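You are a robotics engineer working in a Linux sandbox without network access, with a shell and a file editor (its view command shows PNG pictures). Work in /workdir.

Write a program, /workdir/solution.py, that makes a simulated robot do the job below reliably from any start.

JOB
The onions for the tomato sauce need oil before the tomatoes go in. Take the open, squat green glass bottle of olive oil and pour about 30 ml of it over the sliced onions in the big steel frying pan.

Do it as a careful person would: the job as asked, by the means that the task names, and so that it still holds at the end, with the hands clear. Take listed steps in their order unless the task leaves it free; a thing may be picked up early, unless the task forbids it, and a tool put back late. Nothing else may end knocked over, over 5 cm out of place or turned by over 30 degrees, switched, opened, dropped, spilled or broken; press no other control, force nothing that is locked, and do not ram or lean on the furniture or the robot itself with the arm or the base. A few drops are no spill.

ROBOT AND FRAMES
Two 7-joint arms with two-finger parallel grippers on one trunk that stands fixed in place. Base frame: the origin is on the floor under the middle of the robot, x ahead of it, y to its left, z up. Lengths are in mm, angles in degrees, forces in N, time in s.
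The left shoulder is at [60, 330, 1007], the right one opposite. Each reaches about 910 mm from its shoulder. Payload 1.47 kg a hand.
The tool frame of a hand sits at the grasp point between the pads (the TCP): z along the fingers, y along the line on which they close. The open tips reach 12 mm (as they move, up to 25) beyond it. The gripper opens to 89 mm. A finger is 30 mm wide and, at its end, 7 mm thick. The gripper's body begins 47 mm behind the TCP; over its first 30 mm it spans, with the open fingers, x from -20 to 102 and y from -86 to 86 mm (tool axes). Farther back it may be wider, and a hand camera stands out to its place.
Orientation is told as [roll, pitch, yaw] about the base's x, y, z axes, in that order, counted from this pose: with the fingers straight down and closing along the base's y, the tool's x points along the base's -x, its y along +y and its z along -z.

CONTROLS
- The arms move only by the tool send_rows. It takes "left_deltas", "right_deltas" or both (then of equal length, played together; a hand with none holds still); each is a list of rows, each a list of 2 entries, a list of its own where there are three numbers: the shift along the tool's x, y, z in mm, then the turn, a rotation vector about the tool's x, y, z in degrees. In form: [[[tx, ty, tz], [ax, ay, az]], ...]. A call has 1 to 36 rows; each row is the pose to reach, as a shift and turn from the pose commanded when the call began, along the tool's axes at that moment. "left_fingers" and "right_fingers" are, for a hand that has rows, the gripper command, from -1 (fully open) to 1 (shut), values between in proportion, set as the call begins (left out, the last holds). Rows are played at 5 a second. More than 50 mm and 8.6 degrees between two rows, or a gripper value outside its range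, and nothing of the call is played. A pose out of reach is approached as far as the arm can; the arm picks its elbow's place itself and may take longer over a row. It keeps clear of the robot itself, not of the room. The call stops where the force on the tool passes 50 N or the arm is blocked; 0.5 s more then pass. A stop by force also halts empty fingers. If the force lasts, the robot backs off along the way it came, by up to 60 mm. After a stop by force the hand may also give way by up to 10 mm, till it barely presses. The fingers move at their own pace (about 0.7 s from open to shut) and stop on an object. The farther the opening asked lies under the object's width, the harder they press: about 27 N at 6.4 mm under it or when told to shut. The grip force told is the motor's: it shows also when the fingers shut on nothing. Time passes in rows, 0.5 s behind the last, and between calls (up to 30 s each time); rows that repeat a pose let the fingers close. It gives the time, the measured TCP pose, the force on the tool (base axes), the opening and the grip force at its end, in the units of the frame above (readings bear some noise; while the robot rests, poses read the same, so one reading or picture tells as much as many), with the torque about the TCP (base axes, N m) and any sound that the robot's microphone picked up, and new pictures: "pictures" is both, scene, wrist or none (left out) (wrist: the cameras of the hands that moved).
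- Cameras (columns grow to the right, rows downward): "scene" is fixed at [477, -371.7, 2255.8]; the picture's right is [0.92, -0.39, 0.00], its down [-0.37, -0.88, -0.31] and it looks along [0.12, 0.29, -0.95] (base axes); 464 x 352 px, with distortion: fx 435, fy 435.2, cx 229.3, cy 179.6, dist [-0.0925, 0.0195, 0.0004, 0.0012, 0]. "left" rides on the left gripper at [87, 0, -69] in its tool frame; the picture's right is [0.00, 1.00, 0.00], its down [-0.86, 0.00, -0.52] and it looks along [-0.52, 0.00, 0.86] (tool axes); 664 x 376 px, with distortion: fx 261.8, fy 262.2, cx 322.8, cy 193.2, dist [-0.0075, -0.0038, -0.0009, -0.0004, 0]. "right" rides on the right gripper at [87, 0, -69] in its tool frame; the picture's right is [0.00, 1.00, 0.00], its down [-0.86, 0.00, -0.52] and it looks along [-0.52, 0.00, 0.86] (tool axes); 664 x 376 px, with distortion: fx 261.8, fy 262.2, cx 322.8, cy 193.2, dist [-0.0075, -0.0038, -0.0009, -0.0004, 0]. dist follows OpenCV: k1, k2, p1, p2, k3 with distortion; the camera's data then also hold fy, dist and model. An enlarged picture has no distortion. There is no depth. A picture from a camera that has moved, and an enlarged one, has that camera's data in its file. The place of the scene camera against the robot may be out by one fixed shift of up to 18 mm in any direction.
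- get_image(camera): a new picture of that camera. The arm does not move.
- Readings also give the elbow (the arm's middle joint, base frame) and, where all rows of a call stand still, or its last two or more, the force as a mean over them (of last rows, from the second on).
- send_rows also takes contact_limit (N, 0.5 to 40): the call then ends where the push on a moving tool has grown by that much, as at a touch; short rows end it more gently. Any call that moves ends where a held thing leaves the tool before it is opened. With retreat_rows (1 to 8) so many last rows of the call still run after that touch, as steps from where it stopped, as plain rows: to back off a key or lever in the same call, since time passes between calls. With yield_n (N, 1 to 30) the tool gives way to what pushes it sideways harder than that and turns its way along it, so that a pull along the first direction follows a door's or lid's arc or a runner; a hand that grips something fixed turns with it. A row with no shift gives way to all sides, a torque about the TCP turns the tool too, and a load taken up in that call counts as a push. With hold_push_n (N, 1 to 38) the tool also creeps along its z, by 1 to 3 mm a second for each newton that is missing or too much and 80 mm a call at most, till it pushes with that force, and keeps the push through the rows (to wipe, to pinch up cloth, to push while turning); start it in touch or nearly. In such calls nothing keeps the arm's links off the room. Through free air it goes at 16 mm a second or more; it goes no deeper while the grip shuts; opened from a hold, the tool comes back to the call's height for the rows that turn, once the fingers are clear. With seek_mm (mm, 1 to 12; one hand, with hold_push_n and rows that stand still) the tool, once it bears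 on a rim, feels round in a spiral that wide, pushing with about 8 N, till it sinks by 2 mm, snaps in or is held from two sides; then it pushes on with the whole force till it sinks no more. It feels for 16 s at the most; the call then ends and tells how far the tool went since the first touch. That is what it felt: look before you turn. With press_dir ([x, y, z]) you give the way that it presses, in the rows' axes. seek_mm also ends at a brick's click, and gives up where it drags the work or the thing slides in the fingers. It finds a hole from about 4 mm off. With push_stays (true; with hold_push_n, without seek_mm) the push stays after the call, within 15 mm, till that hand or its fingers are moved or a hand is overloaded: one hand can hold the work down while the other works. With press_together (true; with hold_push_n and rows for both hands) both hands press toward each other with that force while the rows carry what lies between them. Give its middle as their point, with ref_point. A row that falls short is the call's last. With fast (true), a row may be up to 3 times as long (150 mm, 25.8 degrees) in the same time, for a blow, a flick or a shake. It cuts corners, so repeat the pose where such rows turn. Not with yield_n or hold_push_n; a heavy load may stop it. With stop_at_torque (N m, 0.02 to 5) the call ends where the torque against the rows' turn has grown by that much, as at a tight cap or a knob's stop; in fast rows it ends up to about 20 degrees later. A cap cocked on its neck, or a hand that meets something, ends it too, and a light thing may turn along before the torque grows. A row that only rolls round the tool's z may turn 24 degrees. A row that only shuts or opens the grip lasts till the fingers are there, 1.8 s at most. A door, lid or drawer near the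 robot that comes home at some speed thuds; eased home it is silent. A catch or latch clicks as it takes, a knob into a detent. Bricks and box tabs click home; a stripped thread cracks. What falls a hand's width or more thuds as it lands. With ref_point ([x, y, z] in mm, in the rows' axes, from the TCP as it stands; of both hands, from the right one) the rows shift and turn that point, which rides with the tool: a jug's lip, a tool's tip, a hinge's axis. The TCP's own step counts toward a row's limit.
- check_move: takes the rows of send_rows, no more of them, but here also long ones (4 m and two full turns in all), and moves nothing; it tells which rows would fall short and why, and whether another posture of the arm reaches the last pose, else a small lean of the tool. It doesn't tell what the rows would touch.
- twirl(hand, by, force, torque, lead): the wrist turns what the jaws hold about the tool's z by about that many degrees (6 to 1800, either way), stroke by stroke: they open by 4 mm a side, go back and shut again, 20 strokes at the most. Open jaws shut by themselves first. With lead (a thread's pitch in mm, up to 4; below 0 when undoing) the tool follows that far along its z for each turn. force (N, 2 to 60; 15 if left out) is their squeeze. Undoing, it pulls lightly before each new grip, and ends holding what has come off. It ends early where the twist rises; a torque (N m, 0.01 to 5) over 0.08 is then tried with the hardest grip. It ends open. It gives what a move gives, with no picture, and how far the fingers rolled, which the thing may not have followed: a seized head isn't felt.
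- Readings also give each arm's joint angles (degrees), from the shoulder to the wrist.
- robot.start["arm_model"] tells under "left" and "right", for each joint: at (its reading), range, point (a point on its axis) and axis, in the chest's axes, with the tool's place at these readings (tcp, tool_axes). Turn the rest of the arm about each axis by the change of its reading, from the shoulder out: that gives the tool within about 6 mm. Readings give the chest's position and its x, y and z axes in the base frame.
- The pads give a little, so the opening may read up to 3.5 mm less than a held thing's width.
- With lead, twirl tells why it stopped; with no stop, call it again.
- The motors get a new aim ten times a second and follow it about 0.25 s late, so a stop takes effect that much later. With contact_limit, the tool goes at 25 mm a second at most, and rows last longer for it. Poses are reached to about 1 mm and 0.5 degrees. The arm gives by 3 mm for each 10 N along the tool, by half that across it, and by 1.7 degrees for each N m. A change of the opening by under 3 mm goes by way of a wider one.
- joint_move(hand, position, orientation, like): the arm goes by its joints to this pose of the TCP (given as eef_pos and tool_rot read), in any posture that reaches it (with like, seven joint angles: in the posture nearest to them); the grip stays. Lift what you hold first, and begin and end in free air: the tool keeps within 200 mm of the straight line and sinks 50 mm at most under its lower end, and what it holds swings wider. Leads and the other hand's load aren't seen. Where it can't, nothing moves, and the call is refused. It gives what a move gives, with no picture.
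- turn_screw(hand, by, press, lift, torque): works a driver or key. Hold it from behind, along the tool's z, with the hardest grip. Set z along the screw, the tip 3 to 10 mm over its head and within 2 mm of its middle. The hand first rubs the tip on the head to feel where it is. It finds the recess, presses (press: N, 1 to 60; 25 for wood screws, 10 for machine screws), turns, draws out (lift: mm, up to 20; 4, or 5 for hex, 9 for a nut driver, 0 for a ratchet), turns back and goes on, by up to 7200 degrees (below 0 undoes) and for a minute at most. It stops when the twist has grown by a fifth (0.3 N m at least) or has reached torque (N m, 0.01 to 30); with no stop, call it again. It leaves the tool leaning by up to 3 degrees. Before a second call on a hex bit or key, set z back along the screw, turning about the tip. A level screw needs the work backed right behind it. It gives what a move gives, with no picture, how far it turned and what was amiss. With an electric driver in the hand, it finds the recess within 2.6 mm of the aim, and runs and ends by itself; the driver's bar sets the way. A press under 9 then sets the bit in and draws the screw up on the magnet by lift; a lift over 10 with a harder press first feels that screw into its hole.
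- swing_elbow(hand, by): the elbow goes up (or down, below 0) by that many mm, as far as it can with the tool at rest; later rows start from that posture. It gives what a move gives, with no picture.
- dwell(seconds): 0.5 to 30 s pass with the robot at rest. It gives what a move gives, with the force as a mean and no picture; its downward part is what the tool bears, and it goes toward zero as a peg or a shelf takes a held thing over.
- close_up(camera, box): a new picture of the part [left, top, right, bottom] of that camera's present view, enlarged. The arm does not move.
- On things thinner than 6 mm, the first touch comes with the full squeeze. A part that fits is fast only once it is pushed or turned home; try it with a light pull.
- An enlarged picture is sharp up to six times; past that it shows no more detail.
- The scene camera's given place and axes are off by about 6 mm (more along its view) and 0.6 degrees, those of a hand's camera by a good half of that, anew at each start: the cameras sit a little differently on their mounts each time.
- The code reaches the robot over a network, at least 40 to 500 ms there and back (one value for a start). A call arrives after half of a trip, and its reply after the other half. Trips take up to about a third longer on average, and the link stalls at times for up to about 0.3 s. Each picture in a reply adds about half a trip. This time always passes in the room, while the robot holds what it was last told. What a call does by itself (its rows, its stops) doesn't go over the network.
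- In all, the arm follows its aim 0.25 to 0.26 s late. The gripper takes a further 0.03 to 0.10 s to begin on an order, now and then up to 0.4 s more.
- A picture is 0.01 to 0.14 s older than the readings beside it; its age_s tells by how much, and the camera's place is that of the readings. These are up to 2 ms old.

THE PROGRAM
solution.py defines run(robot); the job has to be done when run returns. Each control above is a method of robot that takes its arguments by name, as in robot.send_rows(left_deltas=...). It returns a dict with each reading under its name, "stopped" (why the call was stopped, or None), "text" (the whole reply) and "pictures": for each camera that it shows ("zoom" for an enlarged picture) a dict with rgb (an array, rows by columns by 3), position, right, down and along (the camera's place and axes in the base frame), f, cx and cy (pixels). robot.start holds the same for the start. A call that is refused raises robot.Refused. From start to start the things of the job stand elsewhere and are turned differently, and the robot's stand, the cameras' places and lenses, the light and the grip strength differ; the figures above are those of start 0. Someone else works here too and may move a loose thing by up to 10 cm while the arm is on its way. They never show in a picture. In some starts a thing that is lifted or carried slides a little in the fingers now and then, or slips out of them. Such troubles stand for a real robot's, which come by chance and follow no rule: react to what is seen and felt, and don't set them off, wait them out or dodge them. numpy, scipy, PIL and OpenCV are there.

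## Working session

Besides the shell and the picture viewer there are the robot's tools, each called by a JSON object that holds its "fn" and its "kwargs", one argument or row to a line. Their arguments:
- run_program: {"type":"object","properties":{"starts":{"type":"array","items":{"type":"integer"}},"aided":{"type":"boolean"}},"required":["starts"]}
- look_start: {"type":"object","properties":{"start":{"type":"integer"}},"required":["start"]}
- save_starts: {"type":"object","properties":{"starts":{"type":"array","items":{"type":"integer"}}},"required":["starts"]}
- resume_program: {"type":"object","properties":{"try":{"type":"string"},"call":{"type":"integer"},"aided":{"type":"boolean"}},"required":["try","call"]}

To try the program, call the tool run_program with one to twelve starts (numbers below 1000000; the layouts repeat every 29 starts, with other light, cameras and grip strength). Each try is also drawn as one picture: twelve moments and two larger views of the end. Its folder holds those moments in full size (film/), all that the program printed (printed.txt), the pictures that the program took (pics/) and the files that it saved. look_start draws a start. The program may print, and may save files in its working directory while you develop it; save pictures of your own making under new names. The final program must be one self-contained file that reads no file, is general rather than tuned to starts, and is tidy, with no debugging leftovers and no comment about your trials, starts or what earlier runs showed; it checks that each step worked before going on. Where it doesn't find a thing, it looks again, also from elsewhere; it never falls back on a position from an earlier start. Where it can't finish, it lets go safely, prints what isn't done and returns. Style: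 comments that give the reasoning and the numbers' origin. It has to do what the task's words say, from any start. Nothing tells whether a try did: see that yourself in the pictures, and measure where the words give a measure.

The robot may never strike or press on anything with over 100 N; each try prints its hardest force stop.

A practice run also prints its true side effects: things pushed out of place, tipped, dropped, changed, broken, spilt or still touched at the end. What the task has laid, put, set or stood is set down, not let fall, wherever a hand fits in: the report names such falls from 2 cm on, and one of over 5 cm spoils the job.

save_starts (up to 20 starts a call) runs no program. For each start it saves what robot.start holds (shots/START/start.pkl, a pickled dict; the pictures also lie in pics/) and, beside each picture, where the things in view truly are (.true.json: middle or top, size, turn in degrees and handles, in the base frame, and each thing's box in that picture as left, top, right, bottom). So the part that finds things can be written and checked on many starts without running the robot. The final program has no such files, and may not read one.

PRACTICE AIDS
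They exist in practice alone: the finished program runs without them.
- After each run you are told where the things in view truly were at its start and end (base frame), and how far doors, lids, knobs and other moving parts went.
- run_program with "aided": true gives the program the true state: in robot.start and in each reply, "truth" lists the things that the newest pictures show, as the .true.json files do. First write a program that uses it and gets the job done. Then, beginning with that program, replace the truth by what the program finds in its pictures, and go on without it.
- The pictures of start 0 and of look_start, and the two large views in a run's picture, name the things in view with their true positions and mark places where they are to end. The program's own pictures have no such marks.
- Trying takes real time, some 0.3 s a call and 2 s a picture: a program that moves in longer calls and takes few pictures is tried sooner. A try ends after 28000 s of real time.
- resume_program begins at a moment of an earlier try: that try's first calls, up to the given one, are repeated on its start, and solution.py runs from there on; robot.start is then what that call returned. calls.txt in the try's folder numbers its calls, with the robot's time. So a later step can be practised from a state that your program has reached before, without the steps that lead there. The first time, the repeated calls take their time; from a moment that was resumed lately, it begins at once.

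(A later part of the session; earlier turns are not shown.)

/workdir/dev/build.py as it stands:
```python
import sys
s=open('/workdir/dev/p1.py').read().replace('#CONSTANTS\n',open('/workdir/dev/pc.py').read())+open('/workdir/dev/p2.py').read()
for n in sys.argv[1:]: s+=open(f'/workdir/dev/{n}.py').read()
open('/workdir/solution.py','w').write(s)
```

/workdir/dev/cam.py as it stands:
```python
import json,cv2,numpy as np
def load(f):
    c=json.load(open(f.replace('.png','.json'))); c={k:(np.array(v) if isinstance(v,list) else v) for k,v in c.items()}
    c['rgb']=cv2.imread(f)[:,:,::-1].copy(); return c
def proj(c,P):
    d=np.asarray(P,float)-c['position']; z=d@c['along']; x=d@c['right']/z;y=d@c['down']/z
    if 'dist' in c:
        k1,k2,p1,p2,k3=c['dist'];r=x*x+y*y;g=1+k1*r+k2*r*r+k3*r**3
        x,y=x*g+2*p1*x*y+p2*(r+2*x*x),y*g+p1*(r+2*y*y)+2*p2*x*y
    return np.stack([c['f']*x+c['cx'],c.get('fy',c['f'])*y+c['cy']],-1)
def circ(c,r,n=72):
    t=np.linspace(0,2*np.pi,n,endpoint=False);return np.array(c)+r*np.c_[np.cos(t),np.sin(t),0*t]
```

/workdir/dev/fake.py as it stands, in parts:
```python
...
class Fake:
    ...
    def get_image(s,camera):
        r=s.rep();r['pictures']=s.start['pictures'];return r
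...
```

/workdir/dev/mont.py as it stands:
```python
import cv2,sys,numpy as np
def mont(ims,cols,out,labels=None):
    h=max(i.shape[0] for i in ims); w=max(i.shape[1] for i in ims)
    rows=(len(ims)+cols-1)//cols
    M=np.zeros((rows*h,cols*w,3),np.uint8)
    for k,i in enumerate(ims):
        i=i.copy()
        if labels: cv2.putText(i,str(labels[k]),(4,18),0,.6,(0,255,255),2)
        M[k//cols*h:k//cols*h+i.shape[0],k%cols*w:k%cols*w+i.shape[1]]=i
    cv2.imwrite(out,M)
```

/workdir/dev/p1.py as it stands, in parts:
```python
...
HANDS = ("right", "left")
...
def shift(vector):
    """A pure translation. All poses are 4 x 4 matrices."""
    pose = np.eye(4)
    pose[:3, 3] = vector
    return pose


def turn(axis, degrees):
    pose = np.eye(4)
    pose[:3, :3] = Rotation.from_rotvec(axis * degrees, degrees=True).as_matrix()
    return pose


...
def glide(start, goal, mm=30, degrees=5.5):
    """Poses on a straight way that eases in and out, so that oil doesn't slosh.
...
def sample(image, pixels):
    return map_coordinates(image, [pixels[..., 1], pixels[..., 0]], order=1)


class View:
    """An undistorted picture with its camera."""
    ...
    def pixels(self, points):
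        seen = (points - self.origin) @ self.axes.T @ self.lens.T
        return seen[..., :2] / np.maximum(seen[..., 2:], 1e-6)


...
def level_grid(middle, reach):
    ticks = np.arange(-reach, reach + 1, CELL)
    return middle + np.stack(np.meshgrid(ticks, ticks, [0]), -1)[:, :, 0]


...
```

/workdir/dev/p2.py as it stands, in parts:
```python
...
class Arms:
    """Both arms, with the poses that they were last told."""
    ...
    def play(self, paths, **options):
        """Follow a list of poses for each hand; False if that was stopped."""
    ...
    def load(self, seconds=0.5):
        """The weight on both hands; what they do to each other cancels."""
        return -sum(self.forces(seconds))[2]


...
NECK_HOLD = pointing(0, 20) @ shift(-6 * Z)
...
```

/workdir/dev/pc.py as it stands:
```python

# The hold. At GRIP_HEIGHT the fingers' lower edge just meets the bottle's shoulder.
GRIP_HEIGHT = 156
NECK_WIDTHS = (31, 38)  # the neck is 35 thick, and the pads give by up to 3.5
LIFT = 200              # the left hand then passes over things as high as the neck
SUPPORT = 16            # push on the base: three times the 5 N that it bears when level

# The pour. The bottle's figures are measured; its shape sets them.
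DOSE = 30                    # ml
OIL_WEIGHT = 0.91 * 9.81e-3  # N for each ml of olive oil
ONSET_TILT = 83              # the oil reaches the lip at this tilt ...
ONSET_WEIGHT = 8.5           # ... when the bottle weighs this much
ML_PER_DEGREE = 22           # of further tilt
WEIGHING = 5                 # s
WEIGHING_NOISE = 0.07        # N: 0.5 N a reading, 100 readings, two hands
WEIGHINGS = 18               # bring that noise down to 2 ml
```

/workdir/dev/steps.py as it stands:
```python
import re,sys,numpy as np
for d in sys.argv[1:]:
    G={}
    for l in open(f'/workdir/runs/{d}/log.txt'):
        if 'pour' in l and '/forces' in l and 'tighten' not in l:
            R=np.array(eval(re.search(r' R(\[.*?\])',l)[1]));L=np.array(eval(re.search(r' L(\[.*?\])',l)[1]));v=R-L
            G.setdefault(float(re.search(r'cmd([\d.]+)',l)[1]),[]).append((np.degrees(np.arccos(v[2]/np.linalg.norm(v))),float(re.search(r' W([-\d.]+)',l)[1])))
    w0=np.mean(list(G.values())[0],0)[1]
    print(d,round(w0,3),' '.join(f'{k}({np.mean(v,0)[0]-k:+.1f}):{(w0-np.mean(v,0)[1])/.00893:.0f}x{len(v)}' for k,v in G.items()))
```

{"fn": "run_program", "kwargs": {
  "starts": [0,2,3,4,5,6,7,8],
  "aided": true
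}}

```text
start 0: the program ran to its end; ended at 530 s after 181 calls; force stops 0; side effects: none; picture: runs/013_start0/film.png
truly, at the start (base frame, mm): olive oil bottle middle [668.0, -318.0, 1065.0], turned 175.0 degrees; frying pan middle [710.0, 211.0, 1033.0], turned 32.0 degrees; onion slice middle [474.0, 135.0, 1002.0], turned -130.0 degrees; onion slice middle [479.0, 176.0, 997.0], turned -158.0 degrees; onion slice middle [491.0, 85.0, 997.0], turned -128.0 degrees; onion slice middle [504.0, 80.0, 999.0], turned 179.0 degrees; onion slice middle [496.0, 145.0, 993.0], turned 61.0 degrees; tuna can middle [564.0, -557.0, 1103.0], turned 152.0 degrees; peeled tomato middle [451.0, -122.0, 1052.0]; onion slice middle [517.0, 75.0, 993.0], turned 134.0 degrees; parmesan chunk middle [467.0, -445.0, 1013.0], turned 166.0 degrees; onion slice middle [553.0, 71.0, 997.0], turned -85.0 degrees; onion slice middle [544.0, 198.0, 993.0], turned 137.0 degrees; onion slice middle [550.0, 49.0, 993.0], turned 128.0 degrees; peeled tomato middle [504.0, -114.0, 1039.0]; onion slice middle [558.0, 129.0, 993.0], turned 11.0 degrees
truly, at the end (base frame, mm): olive oil bottle middle [667.0, -319.0, 1065.0], turned -179.0 degrees; frying pan middle [710.0, 211.0, 1033.0], turned 32.0 degrees; onion slice middle [582.0, 118.0, 993.0], turned -37.0 degrees; onion slice middle [558.0, 129.0, 993.0], turned 11.0 degrees; onion slice middle [607.0, 171.0, 993.0], turned 163.0 degrees; onion slice middle [553.0, 71.0, 997.0], turned -85.0 degrees; onion slice middle [607.0, 78.0, 993.0], turned -7.0 degrees; onion slice middle [503.0, 80.0, 999.0], turned 178.0 degrees; onion slice middle [544.0, 198.0, 993.0], turned 137.0 degrees; onion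 slice middle [517.0, 75.0, 993.0], turned 134.0 degrees; onion slice middle [496.0, 145.0, 993.0], turned 61.0 degrees; onion slice middle [550.0, 49.0, 993.0], turned 128.0 degrees; onion slice middle [589.0, 29.0, 999.0], turned -24.0 degrees; onion slice middle [474.0, 135.0, 1002.0], turned -130.0 degrees; onion slice middle [618.0, 218.0, 993.0], turned -138.0 degrees; onion slice middle [491.0, 85.0, 997.0], turned -129.0 degrees
The bottle slipped out; looking for it again.
The bottle slipped out; looking for it again.
Poured about 30 ml of oil.

start 2: the program ran to its end; ended at 482 s after 150 calls; force stops 0; side effects: none; picture: runs/013_start2/film.png
truly, at the start (base frame, mm): olive oil bottle middle [668.0, -268.0, 1065.0], turned 175.0 degrees; frying pan middle [710.0, 261.0, 1033.0], turned 32.0 degrees; peeled tomato middle [449.0, -74.0, 1051.0]; onion slice middle [474.0, 185.0, 1002.0], turned -130.0 degrees; onion slice middle [491.0, 136.0, 997.0], turned -128.0 degrees; tuna can middle [564.0, -506.0, 1103.0], turned 152.0 degrees; onion slice middle [504.0, 131.0, 999.0], turned 179.0 degrees; onion slice middle [479.0, 226.0, 997.0], turned -158.0 degrees; onion slice middle [496.0, 195.0, 993.0], turned 61.0 degrees; onion slice middle [517.0, 126.0, 993.0], turned 134.0 degrees; peeled tomato middle [501.0, -66.0, 1038.0]; peeled tomato middle [447.0, -97.0, 1024.0]; parmesan chunk middle [467.0, -395.0, 1013.0], turned 166.0 degrees; onion slice middle [550.0, 99.0, 993.0], turned 128.0 degrees; onion slice middle [553.0, 121.0, 997.0], turned -85.0 degrees; peeled tomato middle [424.0, -146.0, 1025.0]
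truly, at the end (base frame, mm): olive oil bottle middle [661.0, -267.0, 1065.0], turned -179.0 degrees; frying pan middle [710.0, 261.0, 1033.0], turned 32.0 degrees; onion slice middle [553.0, 121.0, 997.0], turned -85.0 degrees; onion slice middle [589.0, 79.0, 999.0], turned -24.0 degrees; onion slice middle [607.0, 128.0, 993.0], turned -7.0 degrees; onion slice middle [582.0, 168.0, 993.0], turned -37.0 degrees; onion slice middle [550.0, 99.0, 993.0], turned 128.0 degrees; onion slice middle [558.0, 179.0, 993.0], turned 11.0 degrees; onion slice middle [502.0, 130.0, 999.0], turned 177.0 degrees; onion slice middle [517.0, 126.0, 993.0], turned 134.0 degrees; onion slice middle [491.0, 136.0, 997.0], turned -130.0 degrees; onion slice middle [607.0, 221.0, 993.0], turned 163.0 degrees; onion slice middle [662.0, 79.0, 993.0], turned -138.0 degrees; onion slice middle [684.0, 144.0, 993.0], turned -21.0 degrees; onion slice middle [474.0, 185.0, 1002.0], turned -130.0 degrees; onion slice middle [496.0, 195.0, 993.0], turned 61.0 degrees
Poured about 37 ml of oil.

start 3: the program ran to its end; ended at 587 s after 174 calls; force stops 0; side effects: none; picture: runs/013_start3/film.png
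truly, at the start (base frame, mm): olive oil bottle middle [668.0, -318.0, 1065.0], turned 175.0 degrees; frying pan middle [710.0, 212.0, 1033.0], turned 32.0 degrees; peeled tomato middle [451.0, -122.0, 1051.0]; onion slice middle [474.0, 135.0, 1002.0], turned -130.0 degrees; onion slice middle [491.0, 86.0, 997.0], turned -128.0 degrees; onion slice middle [504.0, 81.0, 999.0], turned 179.0 degrees; onion slice middle [479.0, 176.0, 997.0], turned -158.0 degrees; onion slice middle [496.0, 145.0, 993.0], turned 61.0 degrees; onion slice middle [517.0, 76.0, 993.0], turned 134.0 degrees; peeled tomato middle [504.0, -113.0, 1038.0]; peeled tomato middle [450.0, -145.0, 1024.0]; onion slice middle [550.0, 49.0, 993.0], turned 128.0 degrees; onion slice middle [553.0, 71.0, 997.0], turned -85.0 degrees; peeled tomato middle [426.0, -193.0, 1027.0]; onion slice middle [558.0, 129.0, 993.0], turned 11.0 degrees; onion slice middle [544.0, 199.0, 993.0], turned 137.0 degrees
truly, at the end (base frame, mm): olive oil bottle middle [663.0, -320.0, 1065.0], turned 180.0 degrees; frying pan middle [710.0, 212.0, 1033.0], turned 32.0 degrees; onion slice middle [582.0, 118.0, 993.0], turned -37.0 degrees; onion slice middle [558.0, 129.0, 993.0], turned 11.0 degrees; onion slice middle [607.0, 171.0, 993.0], turned 163.0 degrees; onion slice middle [553.0, 71.0, 997.0], turned -85.0 degrees; onion slice middle [607.0, 78.0, 993.0], turned -7.0 degrees; onion slice middle [503.0, 80.0, 999.0], turned 177.0 degrees; onion slice middle [544.0, 199.0, 993.0], turned 137.0 degrees; onion slice middle [517.0, 76.0, 993.0], turned 134.0 degrees; onion slice middle [496.0, 145.0, 993.0], turned 61.0 degrees; onion slice middle [550.0, 49.0, 993.0], turned 128.0 degrees; onion slice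 middle [589.0, 29.0, 999.0], turned -24.0 degrees; onion slice middle [474.0, 135.0, 1002.0], turned -130.0 degrees; onion slice middle [491.0, 86.0, 997.0], turned -129.0 degrees; onion slice middle [618.0, 218.0, 993.0], turned -138.0 degrees
Poured about 30 ml of oil.

start 4: the program ran to its end; ended at 498 s after 153 calls; force stops 0; side effects: none; picture: runs/013_start4/film.png
truly, at the start (base frame, mm): olive oil bottle middle [718.0, -268.0, 1065.0], turned 175.0 degrees; frying pan middle [760.0, 261.0, 1033.0], turned 32.0 degrees; peeled tomato middle [499.0, -75.0, 1051.0]; peeled tomato middle [497.0, -97.0, 1024.0]; onion slice middle [524.0, 185.0, 1002.0], turned -130.0 degrees; tuna can middle [614.0, -507.0, 1103.0], turned 152.0 degrees; onion slice middle [554.0, 130.0, 999.0], turned 179.0 degrees; peeled tomato middle [551.0, -66.0, 1038.0]; parmesan chunk middle [517.0, -396.0, 1013.0], turned 166.0 degrees; onion slice middle [529.0, 226.0, 997.0], turned -158.0 degrees; peeled tomato middle [473.0, -146.0, 1025.0]; onion slice middle [567.0, 125.0, 993.0], turned 134.0 degrees; onion slice middle [546.0, 195.0, 993.0], turned 61.0 degrees; peeled tomato middle [518.0, -168.0, 1039.0]; onion slice middle [600.0, 99.0, 993.0], turned 128.0 degrees; onion slice middle [603.0, 121.0, 997.0], turned -85.0 degrees
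truly, at the end (base frame, mm): olive oil bottle middle [713.0, -273.0, 1065.0], turned 169.0 degrees; frying pan middle [760.0, 261.0, 1033.0], turned 32.0 degrees; onion slice middle [552.0, 130.0, 999.0], turned 177.0 degrees; onion slice middle [603.0, 121.0, 997.0], turned -85.0 degrees; onion slice middle [541.0, 135.0, 997.0], turned -130.0 degrees; onion slice middle [567.0, 125.0, 993.0], turned 134.0 degrees; onion slice middle [600.0, 99.0, 993.0], turned 128.0 degrees; onion slice middle [608.0, 179.0, 993.0], turned 11.0 degrees; onion slice middle [524.0, 185.0, 1002.0], turned -130.0 degrees; onion slice middle [639.0, 79.0, 999.0], turned -24.0 degrees; onion slice middle [632.0, 168.0, 993.0], turned -37.0 degrees; onion slice middle [546.0, 195.0, 993.0], turned 61.0 degrees; onion slice middle [657.0, 128.0, 993.0], turned -7.0 degrees; onion slice middle [529.0, 226.0, 997.0], turned -158.0 degrees; onion slice middle [657.0, 221.0, 993.0], turned 163.0 degrees; onion slice middle [594.0, 248.0, 993.0], turned 137.0 degrees
Poured about 30 ml of oil.

start 5: the program ran to its end; ended at 541 s after 152 calls; force stops 0; side effects: none; picture: runs/013_start5/film.png
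truly, at the start (base frame, mm): olive oil bottle middle [668.0, -268.0, 1065.0], turned 175.0 degrees; frying pan middle [710.0, 261.0, 1033.0], turned 32.0 degrees; onion slice middle [474.0, 185.0, 1002.0], turned -130.0 degrees; onion slice middle [491.0, 136.0, 997.0], turned -128.0 degrees; onion slice middle [504.0, 131.0, 999.0], turned 179.0 degrees; onion slice middle [479.0, 226.0, 997.0], turned -158.0 degrees; onion slice middle [496.0, 195.0, 993.0], turned 61.0 degrees; onion slice middle [517.0, 126.0, 993.0], turned 134.0 degrees; peeled tomato middle [449.0, -74.0, 1051.0]; onion slice middle [553.0, 121.0, 997.0], turned -85.0 degrees; onion slice middle [550.0, 99.0, 993.0], turned 128.0 degrees; onion slice middle [558.0, 179.0, 993.0], turned 11.0 degrees; onion slice middle [544.0, 249.0, 993.0], turned 137.0 degrees; peeled tomato middle [501.0, -66.0, 1038.0]; onion slice middle [583.0, 169.0, 996.0], turned -41.0 degrees; onion slice middle [545.0, 292.0, 993.0], turned -42.0 degrees
truly, at the end (base frame, mm): olive oil bottle middle [664.0, -269.0, 1065.0], turned 178.0 degrees; frying pan middle [710.0, 261.0, 1033.0], turned 32.0 degrees; onion slice middle [553.0, 121.0, 997.0], turned -85.0 degrees; onion slice middle [589.0, 79.0, 999.0], turned -24.0 degrees; onion slice middle [607.0, 128.0, 993.0], turned -7.0 degrees; onion slice middle [582.0, 168.0, 993.0], turned -37.0 degrees; onion slice middle [550.0, 99.0, 993.0], turned 128.0 degrees; onion slice middle [558.0, 179.0, 993.0], turned 11.0 degrees; onion slice middle [502.0, 130.0, 999.0], turned 177.0 degrees; onion slice middle [517.0, 126.0, 993.0], turned 134.0 degrees; onion slice middle [491.0, 136.0, 997.0], turned -130.0 degrees; onion slice middle [607.0, 221.0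, 993.0], turned 163.0 degrees; onion slice middle [662.0, 79.0, 993.0], turned -138.0 degrees; onion slice middle [474.0, 185.0, 1002.0], turned -130.0 degrees; onion slice middle [684.0, 144.0, 993.0], turned -21.0 degrees; onion slice middle [496.0, 195.0, 993.0], turned 61.0 degrees
Poured about 41 ml of oil.

start 6: the program ran to its end; ended at 554 s after 168 calls; force stops 0; side effects: none; picture: runs/013_start6/film.png
truly, at the start (base frame, mm): olive oil bottle middle [718.0, -268.0, 1065.0], turned 175.0 degrees; frying pan middle [760.0, 262.0, 1033.0], turned 32.0 degrees; peeled tomato middle [499.0, -74.0, 1051.0]; onion slice middle [524.0, 185.0, 1002.0], turned -130.0 degrees; onion slice middle [541.0, 136.0, 997.0], turned -128.0 degrees; onion slice middle [554.0, 131.0, 999.0], turned 179.0 degrees; peeled tomato middle [497.0, -97.0, 1024.0]; onion slice middle [529.0, 226.0, 997.0], turned -158.0 degrees; onion slice middle [546.0, 195.0, 993.0], turned 61.0 degrees; peeled tomato middle [551.0, -66.0, 1038.0]; onion slice middle [567.0, 126.0, 993.0], turned 134.0 degrees; peeled tomato middle [474.0, -146.0, 1025.0]; tuna can middle [614.0, -506.0, 1103.0], turned 152.0 degrees; parmesan chunk middle [517.0, -395.0, 1013.0], turned 166.0 degrees; onion slice middle [600.0, 99.0, 993.0], turned 128.0 degrees; onion slice middle [603.0, 121.0, 997.0], turned -85.0 degrees
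truly, at the end (base frame, mm): olive oil bottle middle [717.0, -270.0, 1065.0], turned 176.0 degrees; frying pan middle [760.0, 262.0, 1033.0], turned 32.0 degrees; onion slice middle [552.0, 131.0, 999.0], turned 177.0 degrees; onion slice middle [603.0, 121.0, 997.0], turned -85.0 degrees; onion slice middle [541.0, 136.0, 997.0], turned -130.0 degrees; onion slice middle [567.0, 126.0, 993.0], turned 134.0 degrees; onion slice middle [600.0, 99.0, 993.0], turned 128.0 degrees; onion slice middle [608.0, 179.0, 993.0], turned 11.0 degrees; onion slice middle [639.0, 79.0, 999.0], turned -24.0 degrees; onion slice middle [524.0, 185.0, 1002.0], turned -130.0 degrees; onion slice middle [632.0, 168.0, 993.0], turned -37.0 degrees; onion slice middle [546.0, 195.0, 993.0], turned 61.0 degrees; onion slice middle [657.0, 128.0, 993.0], turned -7.0 degrees; onion slice middle [529.0, 226.0, 997.0], turned -158.0 degrees; onion slice middle [657.0, 222.0, 993.0], turned 163.0 degrees; onion slice middle [594.0, 249.0, 993.0], turned 137.0 degrees
Poured about 34 ml of oil.

start 7: the program ran to its end; ended at 574 s after 168 calls; force stops 0; side effects: none; picture: runs/013_start7/film.png
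truly, at the start (base frame, mm): olive oil bottle middle [668.0, -268.0, 1065.0], turned 175.0 degrees; frying pan middle [710.0, 261.0, 1033.0], turned 32.0 degrees; peeled tomato middle [449.0, -75.0, 1051.0]; onion slice middle [491.0, 135.0, 997.0], turned -128.0 degrees; onion slice middle [504.0, 130.0, 999.0], turned 179.0 degrees; onion slice middle [474.0, 185.0, 1002.0], turned -130.0 degrees; peeled tomato middle [447.0, -97.0, 1024.0]; peeled tomato middle [501.0, -66.0, 1038.0]; tuna can middle [564.0, -507.0, 1103.0], turned 152.0 degrees; onion slice middle [517.0, 125.0, 993.0], turned 134.0 degrees; onion slice middle [479.0, 226.0, 997.0], turned -158.0 degrees; onion slice middle [496.0, 195.0, 993.0], turned 61.0 degrees; peeled tomato middle [423.0, -146.0, 1025.0]; onion slice middle [550.0, 99.0, 993.0], turned 128.0 degrees; onion slice middle [553.0, 121.0, 997.0], turned -85.0 degrees; parmesan chunk middle [467.0, -396.0, 1013.0], turned 166.0 degrees
truly, at the end (base frame, mm): olive oil bottle middle [663.0, -270.0, 1065.0], turned 174.0 degrees; frying pan middle [710.0, 261.0, 1033.0], turned 32.0 degrees; onion slice middle [553.0, 121.0, 997.0], turned -85.0 degrees; onion slice middle [589.0, 79.0, 999.0], turned -24.0 degrees; onion slice middle [582.0, 168.0, 993.0], turned -36.0 degrees; onion slice middle [607.0, 128.0, 993.0], turned -7.0 degrees; onion slice middle [550.0, 99.0, 993.0], turned 128.0 degrees; onion slice middle [558.0, 179.0, 993.0], turned 11.0 degrees; onion slice middle [503.0, 130.0, 999.0], turned 178.0 degrees; onion slice middle [517.0, 125.0, 993.0], turned 134.0 degrees; onion slice middle [491.0, 135.0, 997.0], turned -129.0 degrees; onion slice middle [607.0, 221.0, 993.0], turned 163.0 degrees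; onion slice middle [662.0, 78.0, 993.0], turned -138.0 degrees; onion slice middle [474.0, 185.0, 1002.0], turned -130.0 degrees; onion slice middle [684.0, 143.0, 993.0], turned -21.0 degrees; onion slice middle [496.0, 195.0, 993.0], turned 61.0 degrees
The bottle slipped out; looking for it again.
Poured about 32 ml of oil.

start 8: the program ran to its end; ended at 509 s after 155 calls; force stops 0; side effects: none; picture: runs/013_start8/film.png
truly, at the start (base frame, mm): olive oil bottle middle [718.0, -268.0, 1065.0], turned 175.0 degrees; frying pan middle [760.0, 262.0, 1033.0], turned 32.0 degrees; onion slice middle [524.0, 185.0, 1002.0], turned -130.0 degrees; onion slice middle [529.0, 226.0, 997.0], turned -158.0 degrees; onion slice middle [541.0, 136.0, 997.0], turned -128.0 degrees; onion slice middle [554.0, 131.0, 999.0], turned 179.0 degrees; onion slice middle [546.0, 195.0, 993.0], turned 61.0 degrees; onion slice middle [567.0, 126.0, 993.0], turned 134.0 degrees; peeled tomato middle [499.0, -74.0, 1051.0]; onion slice middle [594.0, 249.0, 993.0], turned 137.0 degrees; onion slice middle [603.0, 121.0, 997.0], turned -85.0 degrees; onion slice middle [600.0, 99.0, 993.0], turned 128.0 degrees; onion slice middle [608.0, 179.0, 993.0], turned 11.0 degrees; peeled tomato middle [551.0, -66.0, 1038.0]; onion slice middle [595.0, 292.0, 993.0], turned -42.0 degrees; tuna can middle [614.0, -506.0, 1103.0], turned 152.0 degrees
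truly, at the end (base frame, mm): olive oil bottle middle [709.0, -271.0, 1065.0], turned -176.0 degrees; frying pan middle [760.0, 262.0, 1033.0], turned 32.0 degrees; onion slice middle [552.0, 131.0, 999.0], turned 177.0 degrees; onion slice middle [603.0, 121.0, 997.0], turned -85.0 degrees; onion slice middle [541.0, 136.0, 997.0], turned -130.0 degrees; onion slice middle [567.0, 126.0, 993.0], turned 134.0 degrees; onion slice middle [600.0, 99.0, 993.0], turned 128.0 degrees; onion slice middle [608.0, 179.0, 993.0], turned 11.0 degrees; onion slice middle [639.0, 79.0, 999.0], turned -24.0 degrees; onion slice middle [524.0, 185.0, 1002.0], turned -130.0 degrees; onion slice middle [632.0, 168.0, 993.0], turned -37.0 degrees; onion slice middle [546.0, 195.0, 993.0], turned 61.0 degrees; onion slice middle [657.0, 128.0, 993.0], turned -7.0 degrees; onion slice middle [648.0, 63.0, 993.0], turned -93.0 degrees; onion slice middle [529.0, 226.0, 997.0], turned -158.0 degrees; onion slice middle [657.0, 222.0, 993.0], turned 163.0 degrees
Poured about 33 ml of oil.
```

```bash
cd /workdir/dev; python steps.py $(ls ../runs | grep 013) | sed -E 's/ 77\.[0-9]\([^ ]*//g; s/ 7[0-9]\.[0-9]\([^ ]*//g'; cd ../runs; for d in 013*; do echo "== $d regrips $(grep -c 'regrip t' $d/log.txt)"; grep -B1 'left the tool' $d/log.txt | sed -E 's/ L\[.*cmd/ cmd/' | cut -d'|' -f1 | cut -c1-130 | grep -v '^--'; grep -oE '^[0-9]+ .* W[-0-9.]+' $d/log.txt | awk '{w=substr($NF,2)+0; if((w<7.5||w>9.3) && $2!~/set_dow/) print $1,$2,$3,$NF}'; done
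```

```text
013_start0 8.42 0.0(+2.8):0x1 80.0(+2.9):2x1 80.6(+2.8):-11x1 81.2(+2.9):0x1 81.8(+2.7):-13x3 82.4(+2.8):-13x1 83.0(+2.7):-4x2 83.6(+2.8):3x1 84.2(+2.8):-9x1 84.8(+2.8):27x18
013_start2 8.37 0.0(+2.5):0x1 80.0(+2.7):-21x3 80.6(+2.7):-9x1 81.2(+2.7):-16x1 81.8(+2.8):-15x1 82.4(+2.8):-12x2 83.0(+2.8):-25x1 83.6(+2.8):-20x1 84.2(+2.8):-6x1 84.8(+2.7):25x18
013_start3 8.32 0.0(+2.7):0x1 80.0(+2.4):-30x1 80.6(+2.5):-16x3 81.2(+2.4):-13x1 81.8(+2.4):-9x1 82.4(+2.5):-18x1 83.0(+2.5):-12x1 83.6(+2.5):-24x1 84.2(+2.7):0x3 84.8(+2.5):10x18 85.0(+2.6):15x18
013_start4 8.5 0.0(+3.0):0x1 80.0(+3.6):3x1 80.6(+3.4):-2x1 81.2(+3.5):12x1 81.8(+3.7):13x1 82.4(+3.5):-1x1 83.0(+3.6):-9x1 83.6(+3.5):9x1 84.2(+3.6):2x1 84.8(+3.7):38x18
013_start5 8.33 0.0(+3.0):0x1 80.0(+2.0):-7x2 80.6(+1.8):-21x1 81.2(+1.9):-20x1 81.8(+2.0):-15x1 82.4(+2.1):-13x2 83.0(+2.2):-13x1 83.6(+2.0):-12x2 84.2(+2.1):-29x1 84.8(+2.1):-15x1 85.4(+2.1):22x18
013_start6 8.56 0.0(+2.5):0x1 80.3(+2.4):9x1 80.9(+2.3):6x1 81.5(+2.5):15x1 82.1(+2.5):2x1 82.7(+2.4):6x1 83.3(+2.1):1x1 83.9(+2.4):12x1 84.5(+2.5):31x12 84.7(+2.3):11x1 85.3(+2.5):42x18
013_start7 8.48 0.0(+2.6):0x1 80.0(+3.1):3x4 80.6(+3.1):11x2 81.2(+3.2):-6x3 81.8(+3.2):7x1 82.4(+3.4):13x2 83.0(+3.3):13x3 83.6(+3.2):-12x1 84.2(+3.2):33x18
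013_start8 8.36 0.0(+2.2):0x1 80.0(+2.8):-7x2 80.6(+3.1):-6x2 81.2(+3.0):-8x1 81.8(+2.8):-7x2 82.4(+3.0):-7x1 83.0(+2.9):-2x2 83.6(+2.8):-7x1 84.2(+3.0):21x18
== 013_start0 regrips 1
17 pick_up/lift t42.1 w0.2 R[662.2,-318.0,1280.1] F[-1.7,-0.9,-0.2] T0.01 cmd0.0 tilt0 rel[0.2,5.7,-213.1] 
   STOP stopped in row 10 (right hand): the held thing left the tool; the commanded pose is now the measured one
30 pick_up/lift t66.9 w0.0 R[663.6,-311.8,1332.8] F[0.1,-0.5,0.2] T0.03 cmd0.0 tilt0 rel[2.0,4.4,-265.8] 
   STOP stopped in row 14 (right hand): the held thing left the tool; the commanded pose is now the measured one
== 013_start2 regrips 0
== 013_start3 regrips 0
== 013_start4 regrips 0
== 013_start5 regrips 0
== 013_start6 regrips 0
== 013_start7 regrips 0
17 pick_up/lift t47.0 w0.1 R[664.0,-269.1,1261.0] F[-1.1,0.6,1.3] T0.07 cmd0.0 tilt0 rel[-1.6,0.2,-194.0] 
   STOP stopped in row 9 (right hand): the held thing left the tool; the commanded pose is now the measured one
== 013_start8 regrips 1
```

```bash
cd /workdir/dev; cat > steps.py <<'E'
import re,sys,numpy as np
A=[]
for d in sys.argv[1:]:
    G=[]
    for l in open(f'/workdir/runs/{d}/log.txt'):
        if 'pour' in l and '/forces' in l and 'tighten' not in l and 'cmd0.0' not in l:
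            c=float(re.search(r'cmd([\d.]+)',l)[1])
            if not G or G[-1][0]!=c:G.append((c,[],(re.search(r'tilt\d+ rel\S*',l) or [''])[0]))
            G[-1][1].append(float(re.search(r' W([-\d.]+)',l)[1]))
    w0=np.mean(G[0][1])
    print(d,round(w0,3),round(np.std(G[0][1],ddof=1),3),G[-1][2])
    for c,v,t in G[-4:]:
        v=(w0-np.array(v))/.00893;print('   ',c,v.round().astype(int).tolist(),round(v.mean()))
    A.append(v)
print(np.mean(A,0).round())
E
python steps.py $(ls ../runs | grep 013)
```

```text
013_start0 8.448 0.1 tilt84 rel[-1.8,-0.9,-70.5]
    83.0 [8, -10] -1
    83.6 [6] 6
    84.2 [-6] -6
    84.8 [20, 37, 31, 24, 31, 22, 19, 33, 54, 38, 32, 17, 32, 32, 37, 26, 21, 36] 30
013_start2 8.474 0.109 tilt84 rel[-4.9,-0.2,-69.2]
    83.0 [-13] -13
    83.6 [-8] -8
    84.2 [6] 6
    84.8 [31, 42, 41, 27, 42, 28, 49, 28, 49, 45, 48, 46, 14, 52, 18, 27, 46, 32] 37
013_start3 8.448 0.087 tilt84 rel[-7.2,-0.5,-68.8]
    83.6 [-9] -9
    84.2 [7, 26, 12] 15
    84.8 [14, 21, 23, 47, 38, 28, 26, 32, 9, 26, 32, 36, 1, 20, 39, -5, 39, 15] 25
    85.0 [20, 46, 14, 15, 36, 43, 33, 21, 19, 35, 29, 24, 26, 33, 26, 41, 30, 45] 30
013_start4 8.431 0.078 tilt84 rel[-8.4,-0.2,-68.3]
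    83.0 [-17] -17
    83.6 [1] 1
    84.2 [-6] -6
    84.8 [12, 24, 17, 33, 31, 45, 16, 45, 16, 22, 39, 27, 50, 18, 16, 30, 55, 45] 30
013_start5 8.484 0.117 tilt84 rel[-3.0,-1.3,-71.4]
    83.6 [11, 0] 6
    84.2 [-12] -12
    84.8 [3] 3
    85.4 [31, 9, 23, 43, 28, 41, 32, 50, 45, 49, 35, 59, 36, 50, 43, 43, 53, 43] 40
013_start6 8.487 0.086 tilt84 rel[-3.5,-1.1,-70.2]
    83.9 [4] 4
    84.5 [24, 15, 43, 34, 31, 21, 9, 23, 27, 13, 13, 23] 23
    84.7 [3] 3
    85.3 [40, 49, 25, 22, 28, 44, 36, 33, 39, 41, 44, 18, 24, 33, 38, 32, 39, 29] 34
013_start7 8.474 0.077 tilt84 rel[-5.2,-0.4,-69.7]
    82.4 [23, 2] 12
    83.0 [12, 18, 8] 13
    83.6 [-13] -13
    84.2 [30, 6, 32, 32, 26, 43, 28, 31, 30, 37, 32, 17, 26, 32, 49, 49, 55, 23] 32
013_start8 8.487 0.127 tilt84 rel[-8.5,0.3,-69.6]
    82.4 [7] 7
    83.0 [9, 15] 12
    83.6 [7] 7
    84.2 [19, 28, 30, 40, 44, 44, 51, 42, 39, 24, 41, 41, 14, 23, 43, 46, 37, 31] 35
[25. 30. 27. 30. 33. 39. 33. 35. 36. 36. 38. 31. 28. 34. 34. 37. 42. 35.]
```

```bash
cd /workdir/dev; python - <<'E'
import glob
from mont import *
ims=[];lab=[]
for s in (0,4,5):
    d=f'../runs/013_start{s}/pics/'
    L=sorted(glob.glob(d+'*_left.png'))[-2:];R=sorted(glob.glob(d+'*_right.png'))[-2]
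    for f in L+[R]:
        im=cv2.imread(f)
        if 'left' in f:im=(255*(im/255)**.55).astype(np.uint8)
        ims.append(im);lab.append(f[8:])
mont(ims,3,'m.png',lab)
E
```

```text
(no output)
```

View /workdir/dev/m.png

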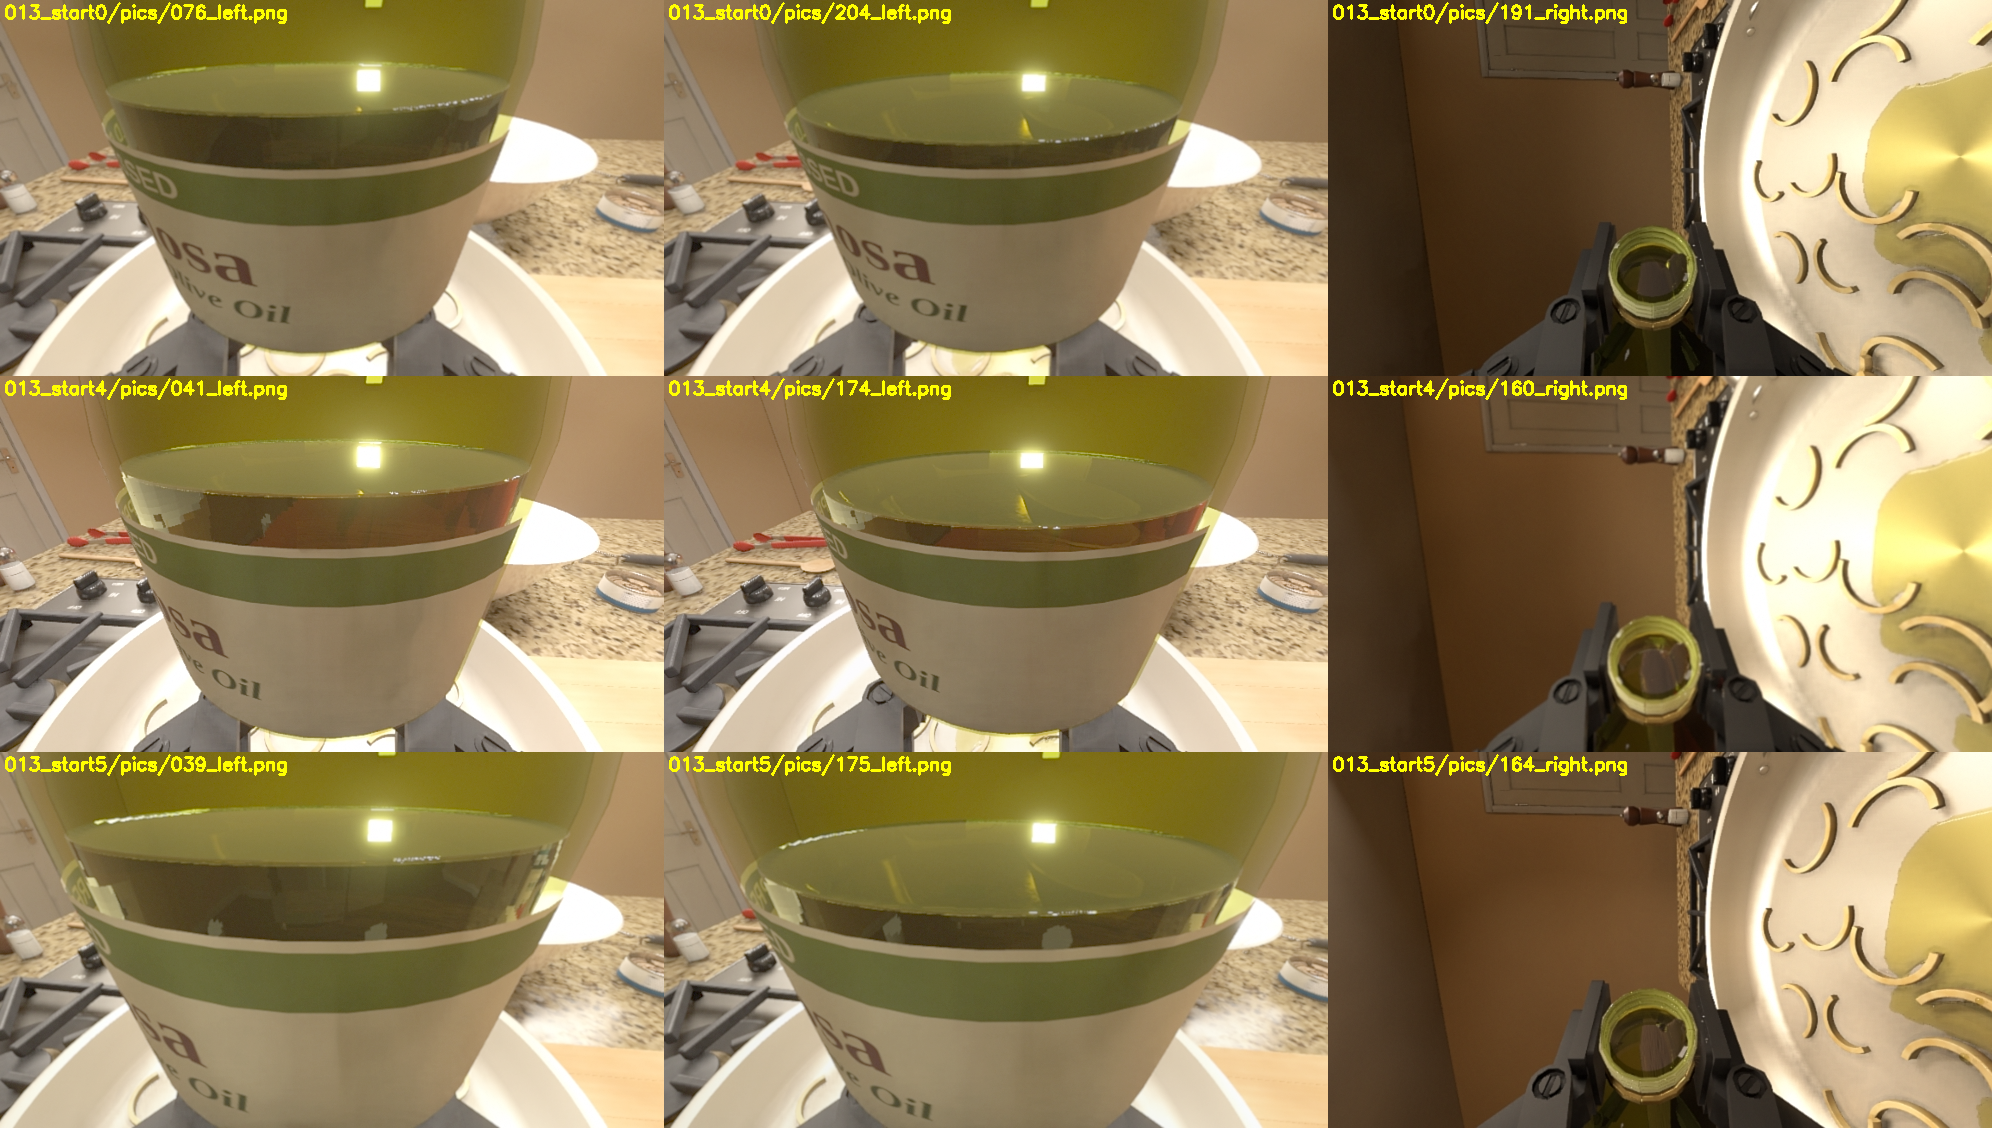

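```bash
cd /workdir/dev; cat > level.py <<'E'
import sys,glob,re,cam
from p1 import *
from scipy.optimize import minimize,differential_evolution
RL,RI,BAND=55.3,52.4,8.6
def measure(f,band=None):
    v=View(cam.load(f));L=np.log(v.rgb+6)
    fw=v.axes[2]*[1,1,0];fw/=norm(fw);lf=np.cross(Z,fw)
    def grad(c,s):return cv2.Sobel(cv2.GaussianBlur(L[...,c],(0,0),s),cv2.CV_32F,0,1)*s
    a=np.radians(np.linspace(-42,42,70));arc=-np.cos(a)[:,None]*fw+np.sin(a)[:,None]*lf
    def geo(x):
        n=Z+np.radians(x[3])*fw+np.radians(x[4])*lf;n/=norm(n);c=v.origin+x[0]*fw+x[1]*lf-x[2]*Z
        return c,n,c+RL*(arc-(arc@n)[:,None]*n)
    def cost(x,g):
        c,n,P=geo(x);b=band or x[5]
        return -(np.clip(sample(g,v.pixels(P)),-1,3).mean()+2*np.clip(sample(g,v.pixels(P-b*n)),-1,2).mean())
    x=differential_evolution(cost,[(72,100),(-12,12),(8,26),(-5,5),(-5,5),(7,11)],args=(grad(2,1.5),),seed=1,popsize=20,tol=1e-4,maxiter=300).x
    x=minimize(cost,x,args=(grad(2,1.),),method='Nelder-Mead').x
    c,n,P=geo(x);g1=grad(1,1.5);g2=grad(2,1.5)
    H=np.arange(1,16,.02);sc=[np.clip(-sample(g1,v.pixels(c+h*n+RI*arc)),-1,1).mean() for h in H]
    h=H[np.argmax(sc)]
    im=(255*(v.rgb/255)**.55).astype(np.uint8)[...,::-1].copy()
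    for Q in (P,P-(band or x[5])*n,c+h*n+RI*arc,c+h*n-RI*arc):
        for p in v.pixels(Q)[::3]:cv2.circle(im,tuple(int(round(t)) for t in p),1,(0,0,255),-1)
    return h,x,im
if __name__=='__main__':
    from mont import mont
    ims=[];lab=[]
    for d in sys.argv[2:]:
        F=sorted(glob.glob(f'/workdir/runs/{d}/pics/*_left.png'))[2:];F=[F[0],F[-1]]
        r=[measure(f,float(sys.argv[1])) for f in F];ims+=[i[2] for i in r];lab+=[d,d]
        print(d,[(round(h,2),x.round(1).tolist()) for h,x,_ in r] if not float(sys.argv[1]) else [round(float(i[0]),2) for i in r],'level ml %.1f'%((r[0][0]-r[1][0])*np.pi*RI**2/1e3),open(f'/workdir/runs/{d}/printed.txt').read().strip().split('\n')[-1])
    mont(ims,4,'m.png',lab)
E
python level.py 0 012_start30 $(ls ../runs | grep 013)
```

```text
012_start30 [(np.float64(13.08), [86.0, -2.1, 21.6, 6.6, -0.9, 10.9]), (np.float64(8.72), [87.1, -6.8, 21.1, 5.8, -0.4, 10.8])] level ml 37.6 About 30 ml of oil poured.
013_start0 [(np.float64(4.78), [98.6, 3.9, 29.0, 9.0, -0.1, 12.1]), (np.float64(7.48), [94.2, -1.0, 23.0, 5.1, 0.2, 11.0])] level ml -23.3 Poured about 30 ml of oil.
013_start2 [(np.float64(13.08), [80.2, -0.3, 21.6, 5.0, -1.8, 9.9]), (np.float64(8.48), [80.5, -2.0, 22.4, 5.2, -1.5, 10.0])] level ml 39.7 Poured about 37 ml of oil.
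013_start3 [(np.float64(10.7), [83.9, -3.7, 17.6, 5.1, 0.3, 10.7]), (np.float64(8.04), [83.9, -8.0, 19.1, 4.8, 0.1, 10.7])] level ml 22.9 Poured about 30 ml of oil.
013_start4 [(np.float64(12.54), [92.1, -0.9, 23.5, 6.0, 0.5, 10.9]), (np.float64(9.04), [94.1, -8.0, 26.0, 6.9, -0.8, 11.1])] level ml 30.2 Poured about 30 ml of oil.
013_start5 [(np.float64(13.24), [81.1, 1.4, 20.5, 6.1, -1.0, 10.2]), (np.float64(11.16), [89.9, -0.4, 28.9, 16.1, -1.6, 7.7])] level ml 17.9 Poured about 41 ml of oil.
013_start6 [(np.float64(11.4), [82.2, -1.1, 14.7, 5.1, -0.2, 10.8]), (np.float64(2.78), [88.4, -5.0, 9.0, 6.5, -0.2, 10.1])] level ml 74.4 Poured about 34 ml of oil.
013_start7 [(np.float64(12.86), [84.1, -0.1, 19.6, 5.5, -0.4, 10.5]), (np.float64(8.88), [84.8, -5.8, 19.6, 5.5, 0.2, 10.7])] level ml 34.3 Poured about 32 ml of oil.
013_start8 [(np.float64(12.38), [85.2, -4.6, 20.3, 4.8, -0.9, 10.5]), (np.float64(8.12), [85.2, -9.4, 21.4, 5.5, -0.1, 10.6])] level ml 36.7 Poured about 33 ml of oil.
```

```bash
cd /workdir/dev; grep -m2 'weigh\|pour/load.*cmd77\|listcom.*cmd77' ../runs/013_start5/log.txt | cut -c1-80; python - <<'E'
import cam
for s in (0,2,3,4,5,6,7,8):print(s,cam.load(f'../runs/013_start{s}/pics/000_scene.png')['position'])
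E
cat > e3.py <<'E'

def run(robot):
    import pickle
    arms=Arms(robot);pan=np.array([617,203,991.]);rec=[]
    P=level_grid(pan,150);inside=norm(P-pan,axis=2)<140
    def tilt(d,deg=1):
        F=arms.pose['right']@inv(NECK_HOLD);ax=np.cross(Z,F[:3,2]);ax/=norm(ax);c=F[:3,3]
        M=[shift(c)@m@shift(-c) for m in glide(np.eye(4),turn(ax,d),15,deg)]
        arms.play({h:[m@arms.pose[h] for m in M] for h in HANDS})
    def see(a):
        p=robot.get_image(camera='right')['pictures']['right'];v=View(p)
        y=np.log((v.rgb[...,1]+4)/(v.rgb[...,2]+4));g=np.log((v.rgb[...,1]+4)/(v.rgb[...,0]+4))
        m=(sample(y+g,v.pixels(P))>.28)&inside
        m=cv2.morphologyEx(m.astype(np.uint8),cv2.MORPH_OPEN,np.ones((4,4)))
        rec.append((arms.reply['time'],a,p,m.sum()*.16));return m.sum()*.16
    tilt(5);a=82;arms.load(3);base=see(a)
    while a<86.5:
        tilt(.2);a+=.2;see(a);arms.load(1.5)
        if see(a)>base+4:break
    for k in range(4):
        for s in (.5,.5,.5,.5,1,1,2,2,4,4,8):arms.load(s);see(a)
        print(round(a,1),round(rec[-1][3]),round((8.47-np.mean([arms.load(30) for _ in range(2)]))/OIL_WEIGHT,1));see(a);robot.get_image(camera='scene')
        if k<3:tilt(.3);a+=.3;see(a)
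    pickle.dump(rec,open('rec.pkl','wb'))
E
python build.py e3; grep -m1 'cmd77' ../runs/013_start5/log.txt | cut -c1-80
```

```text
43 pour/load/forces t113.5 w35.2 R[592.2,170.8,1190.0] F[12.1,-6.8,-1.9] T0.26 e
44 pour/load/forces t119.4 w35.2 R[592.2,170.8,1190.0] F[12.0,-6.9,-2.0] T0.22 e
0 [ 477.  -371.7 2255.8]
2 [ 772.4 -129.8 2320.4]
3 [ 438.3 -287.3 2273.7]
4 [ 823.2 -265.8 2303.7]
5 [ 825.1 -118.8 2320.2]
6 [ 796.2  754.6 2072.6]
7 [ 769.7 -175.9 2311.8]
8 [ 804.1 -420.8 2252.2]
41 pour/_t/tilt_to/carry t106.2 w35.2 R[592.2,170.8,1190.0] F[11.9,-6.7,-1.9] T0
```

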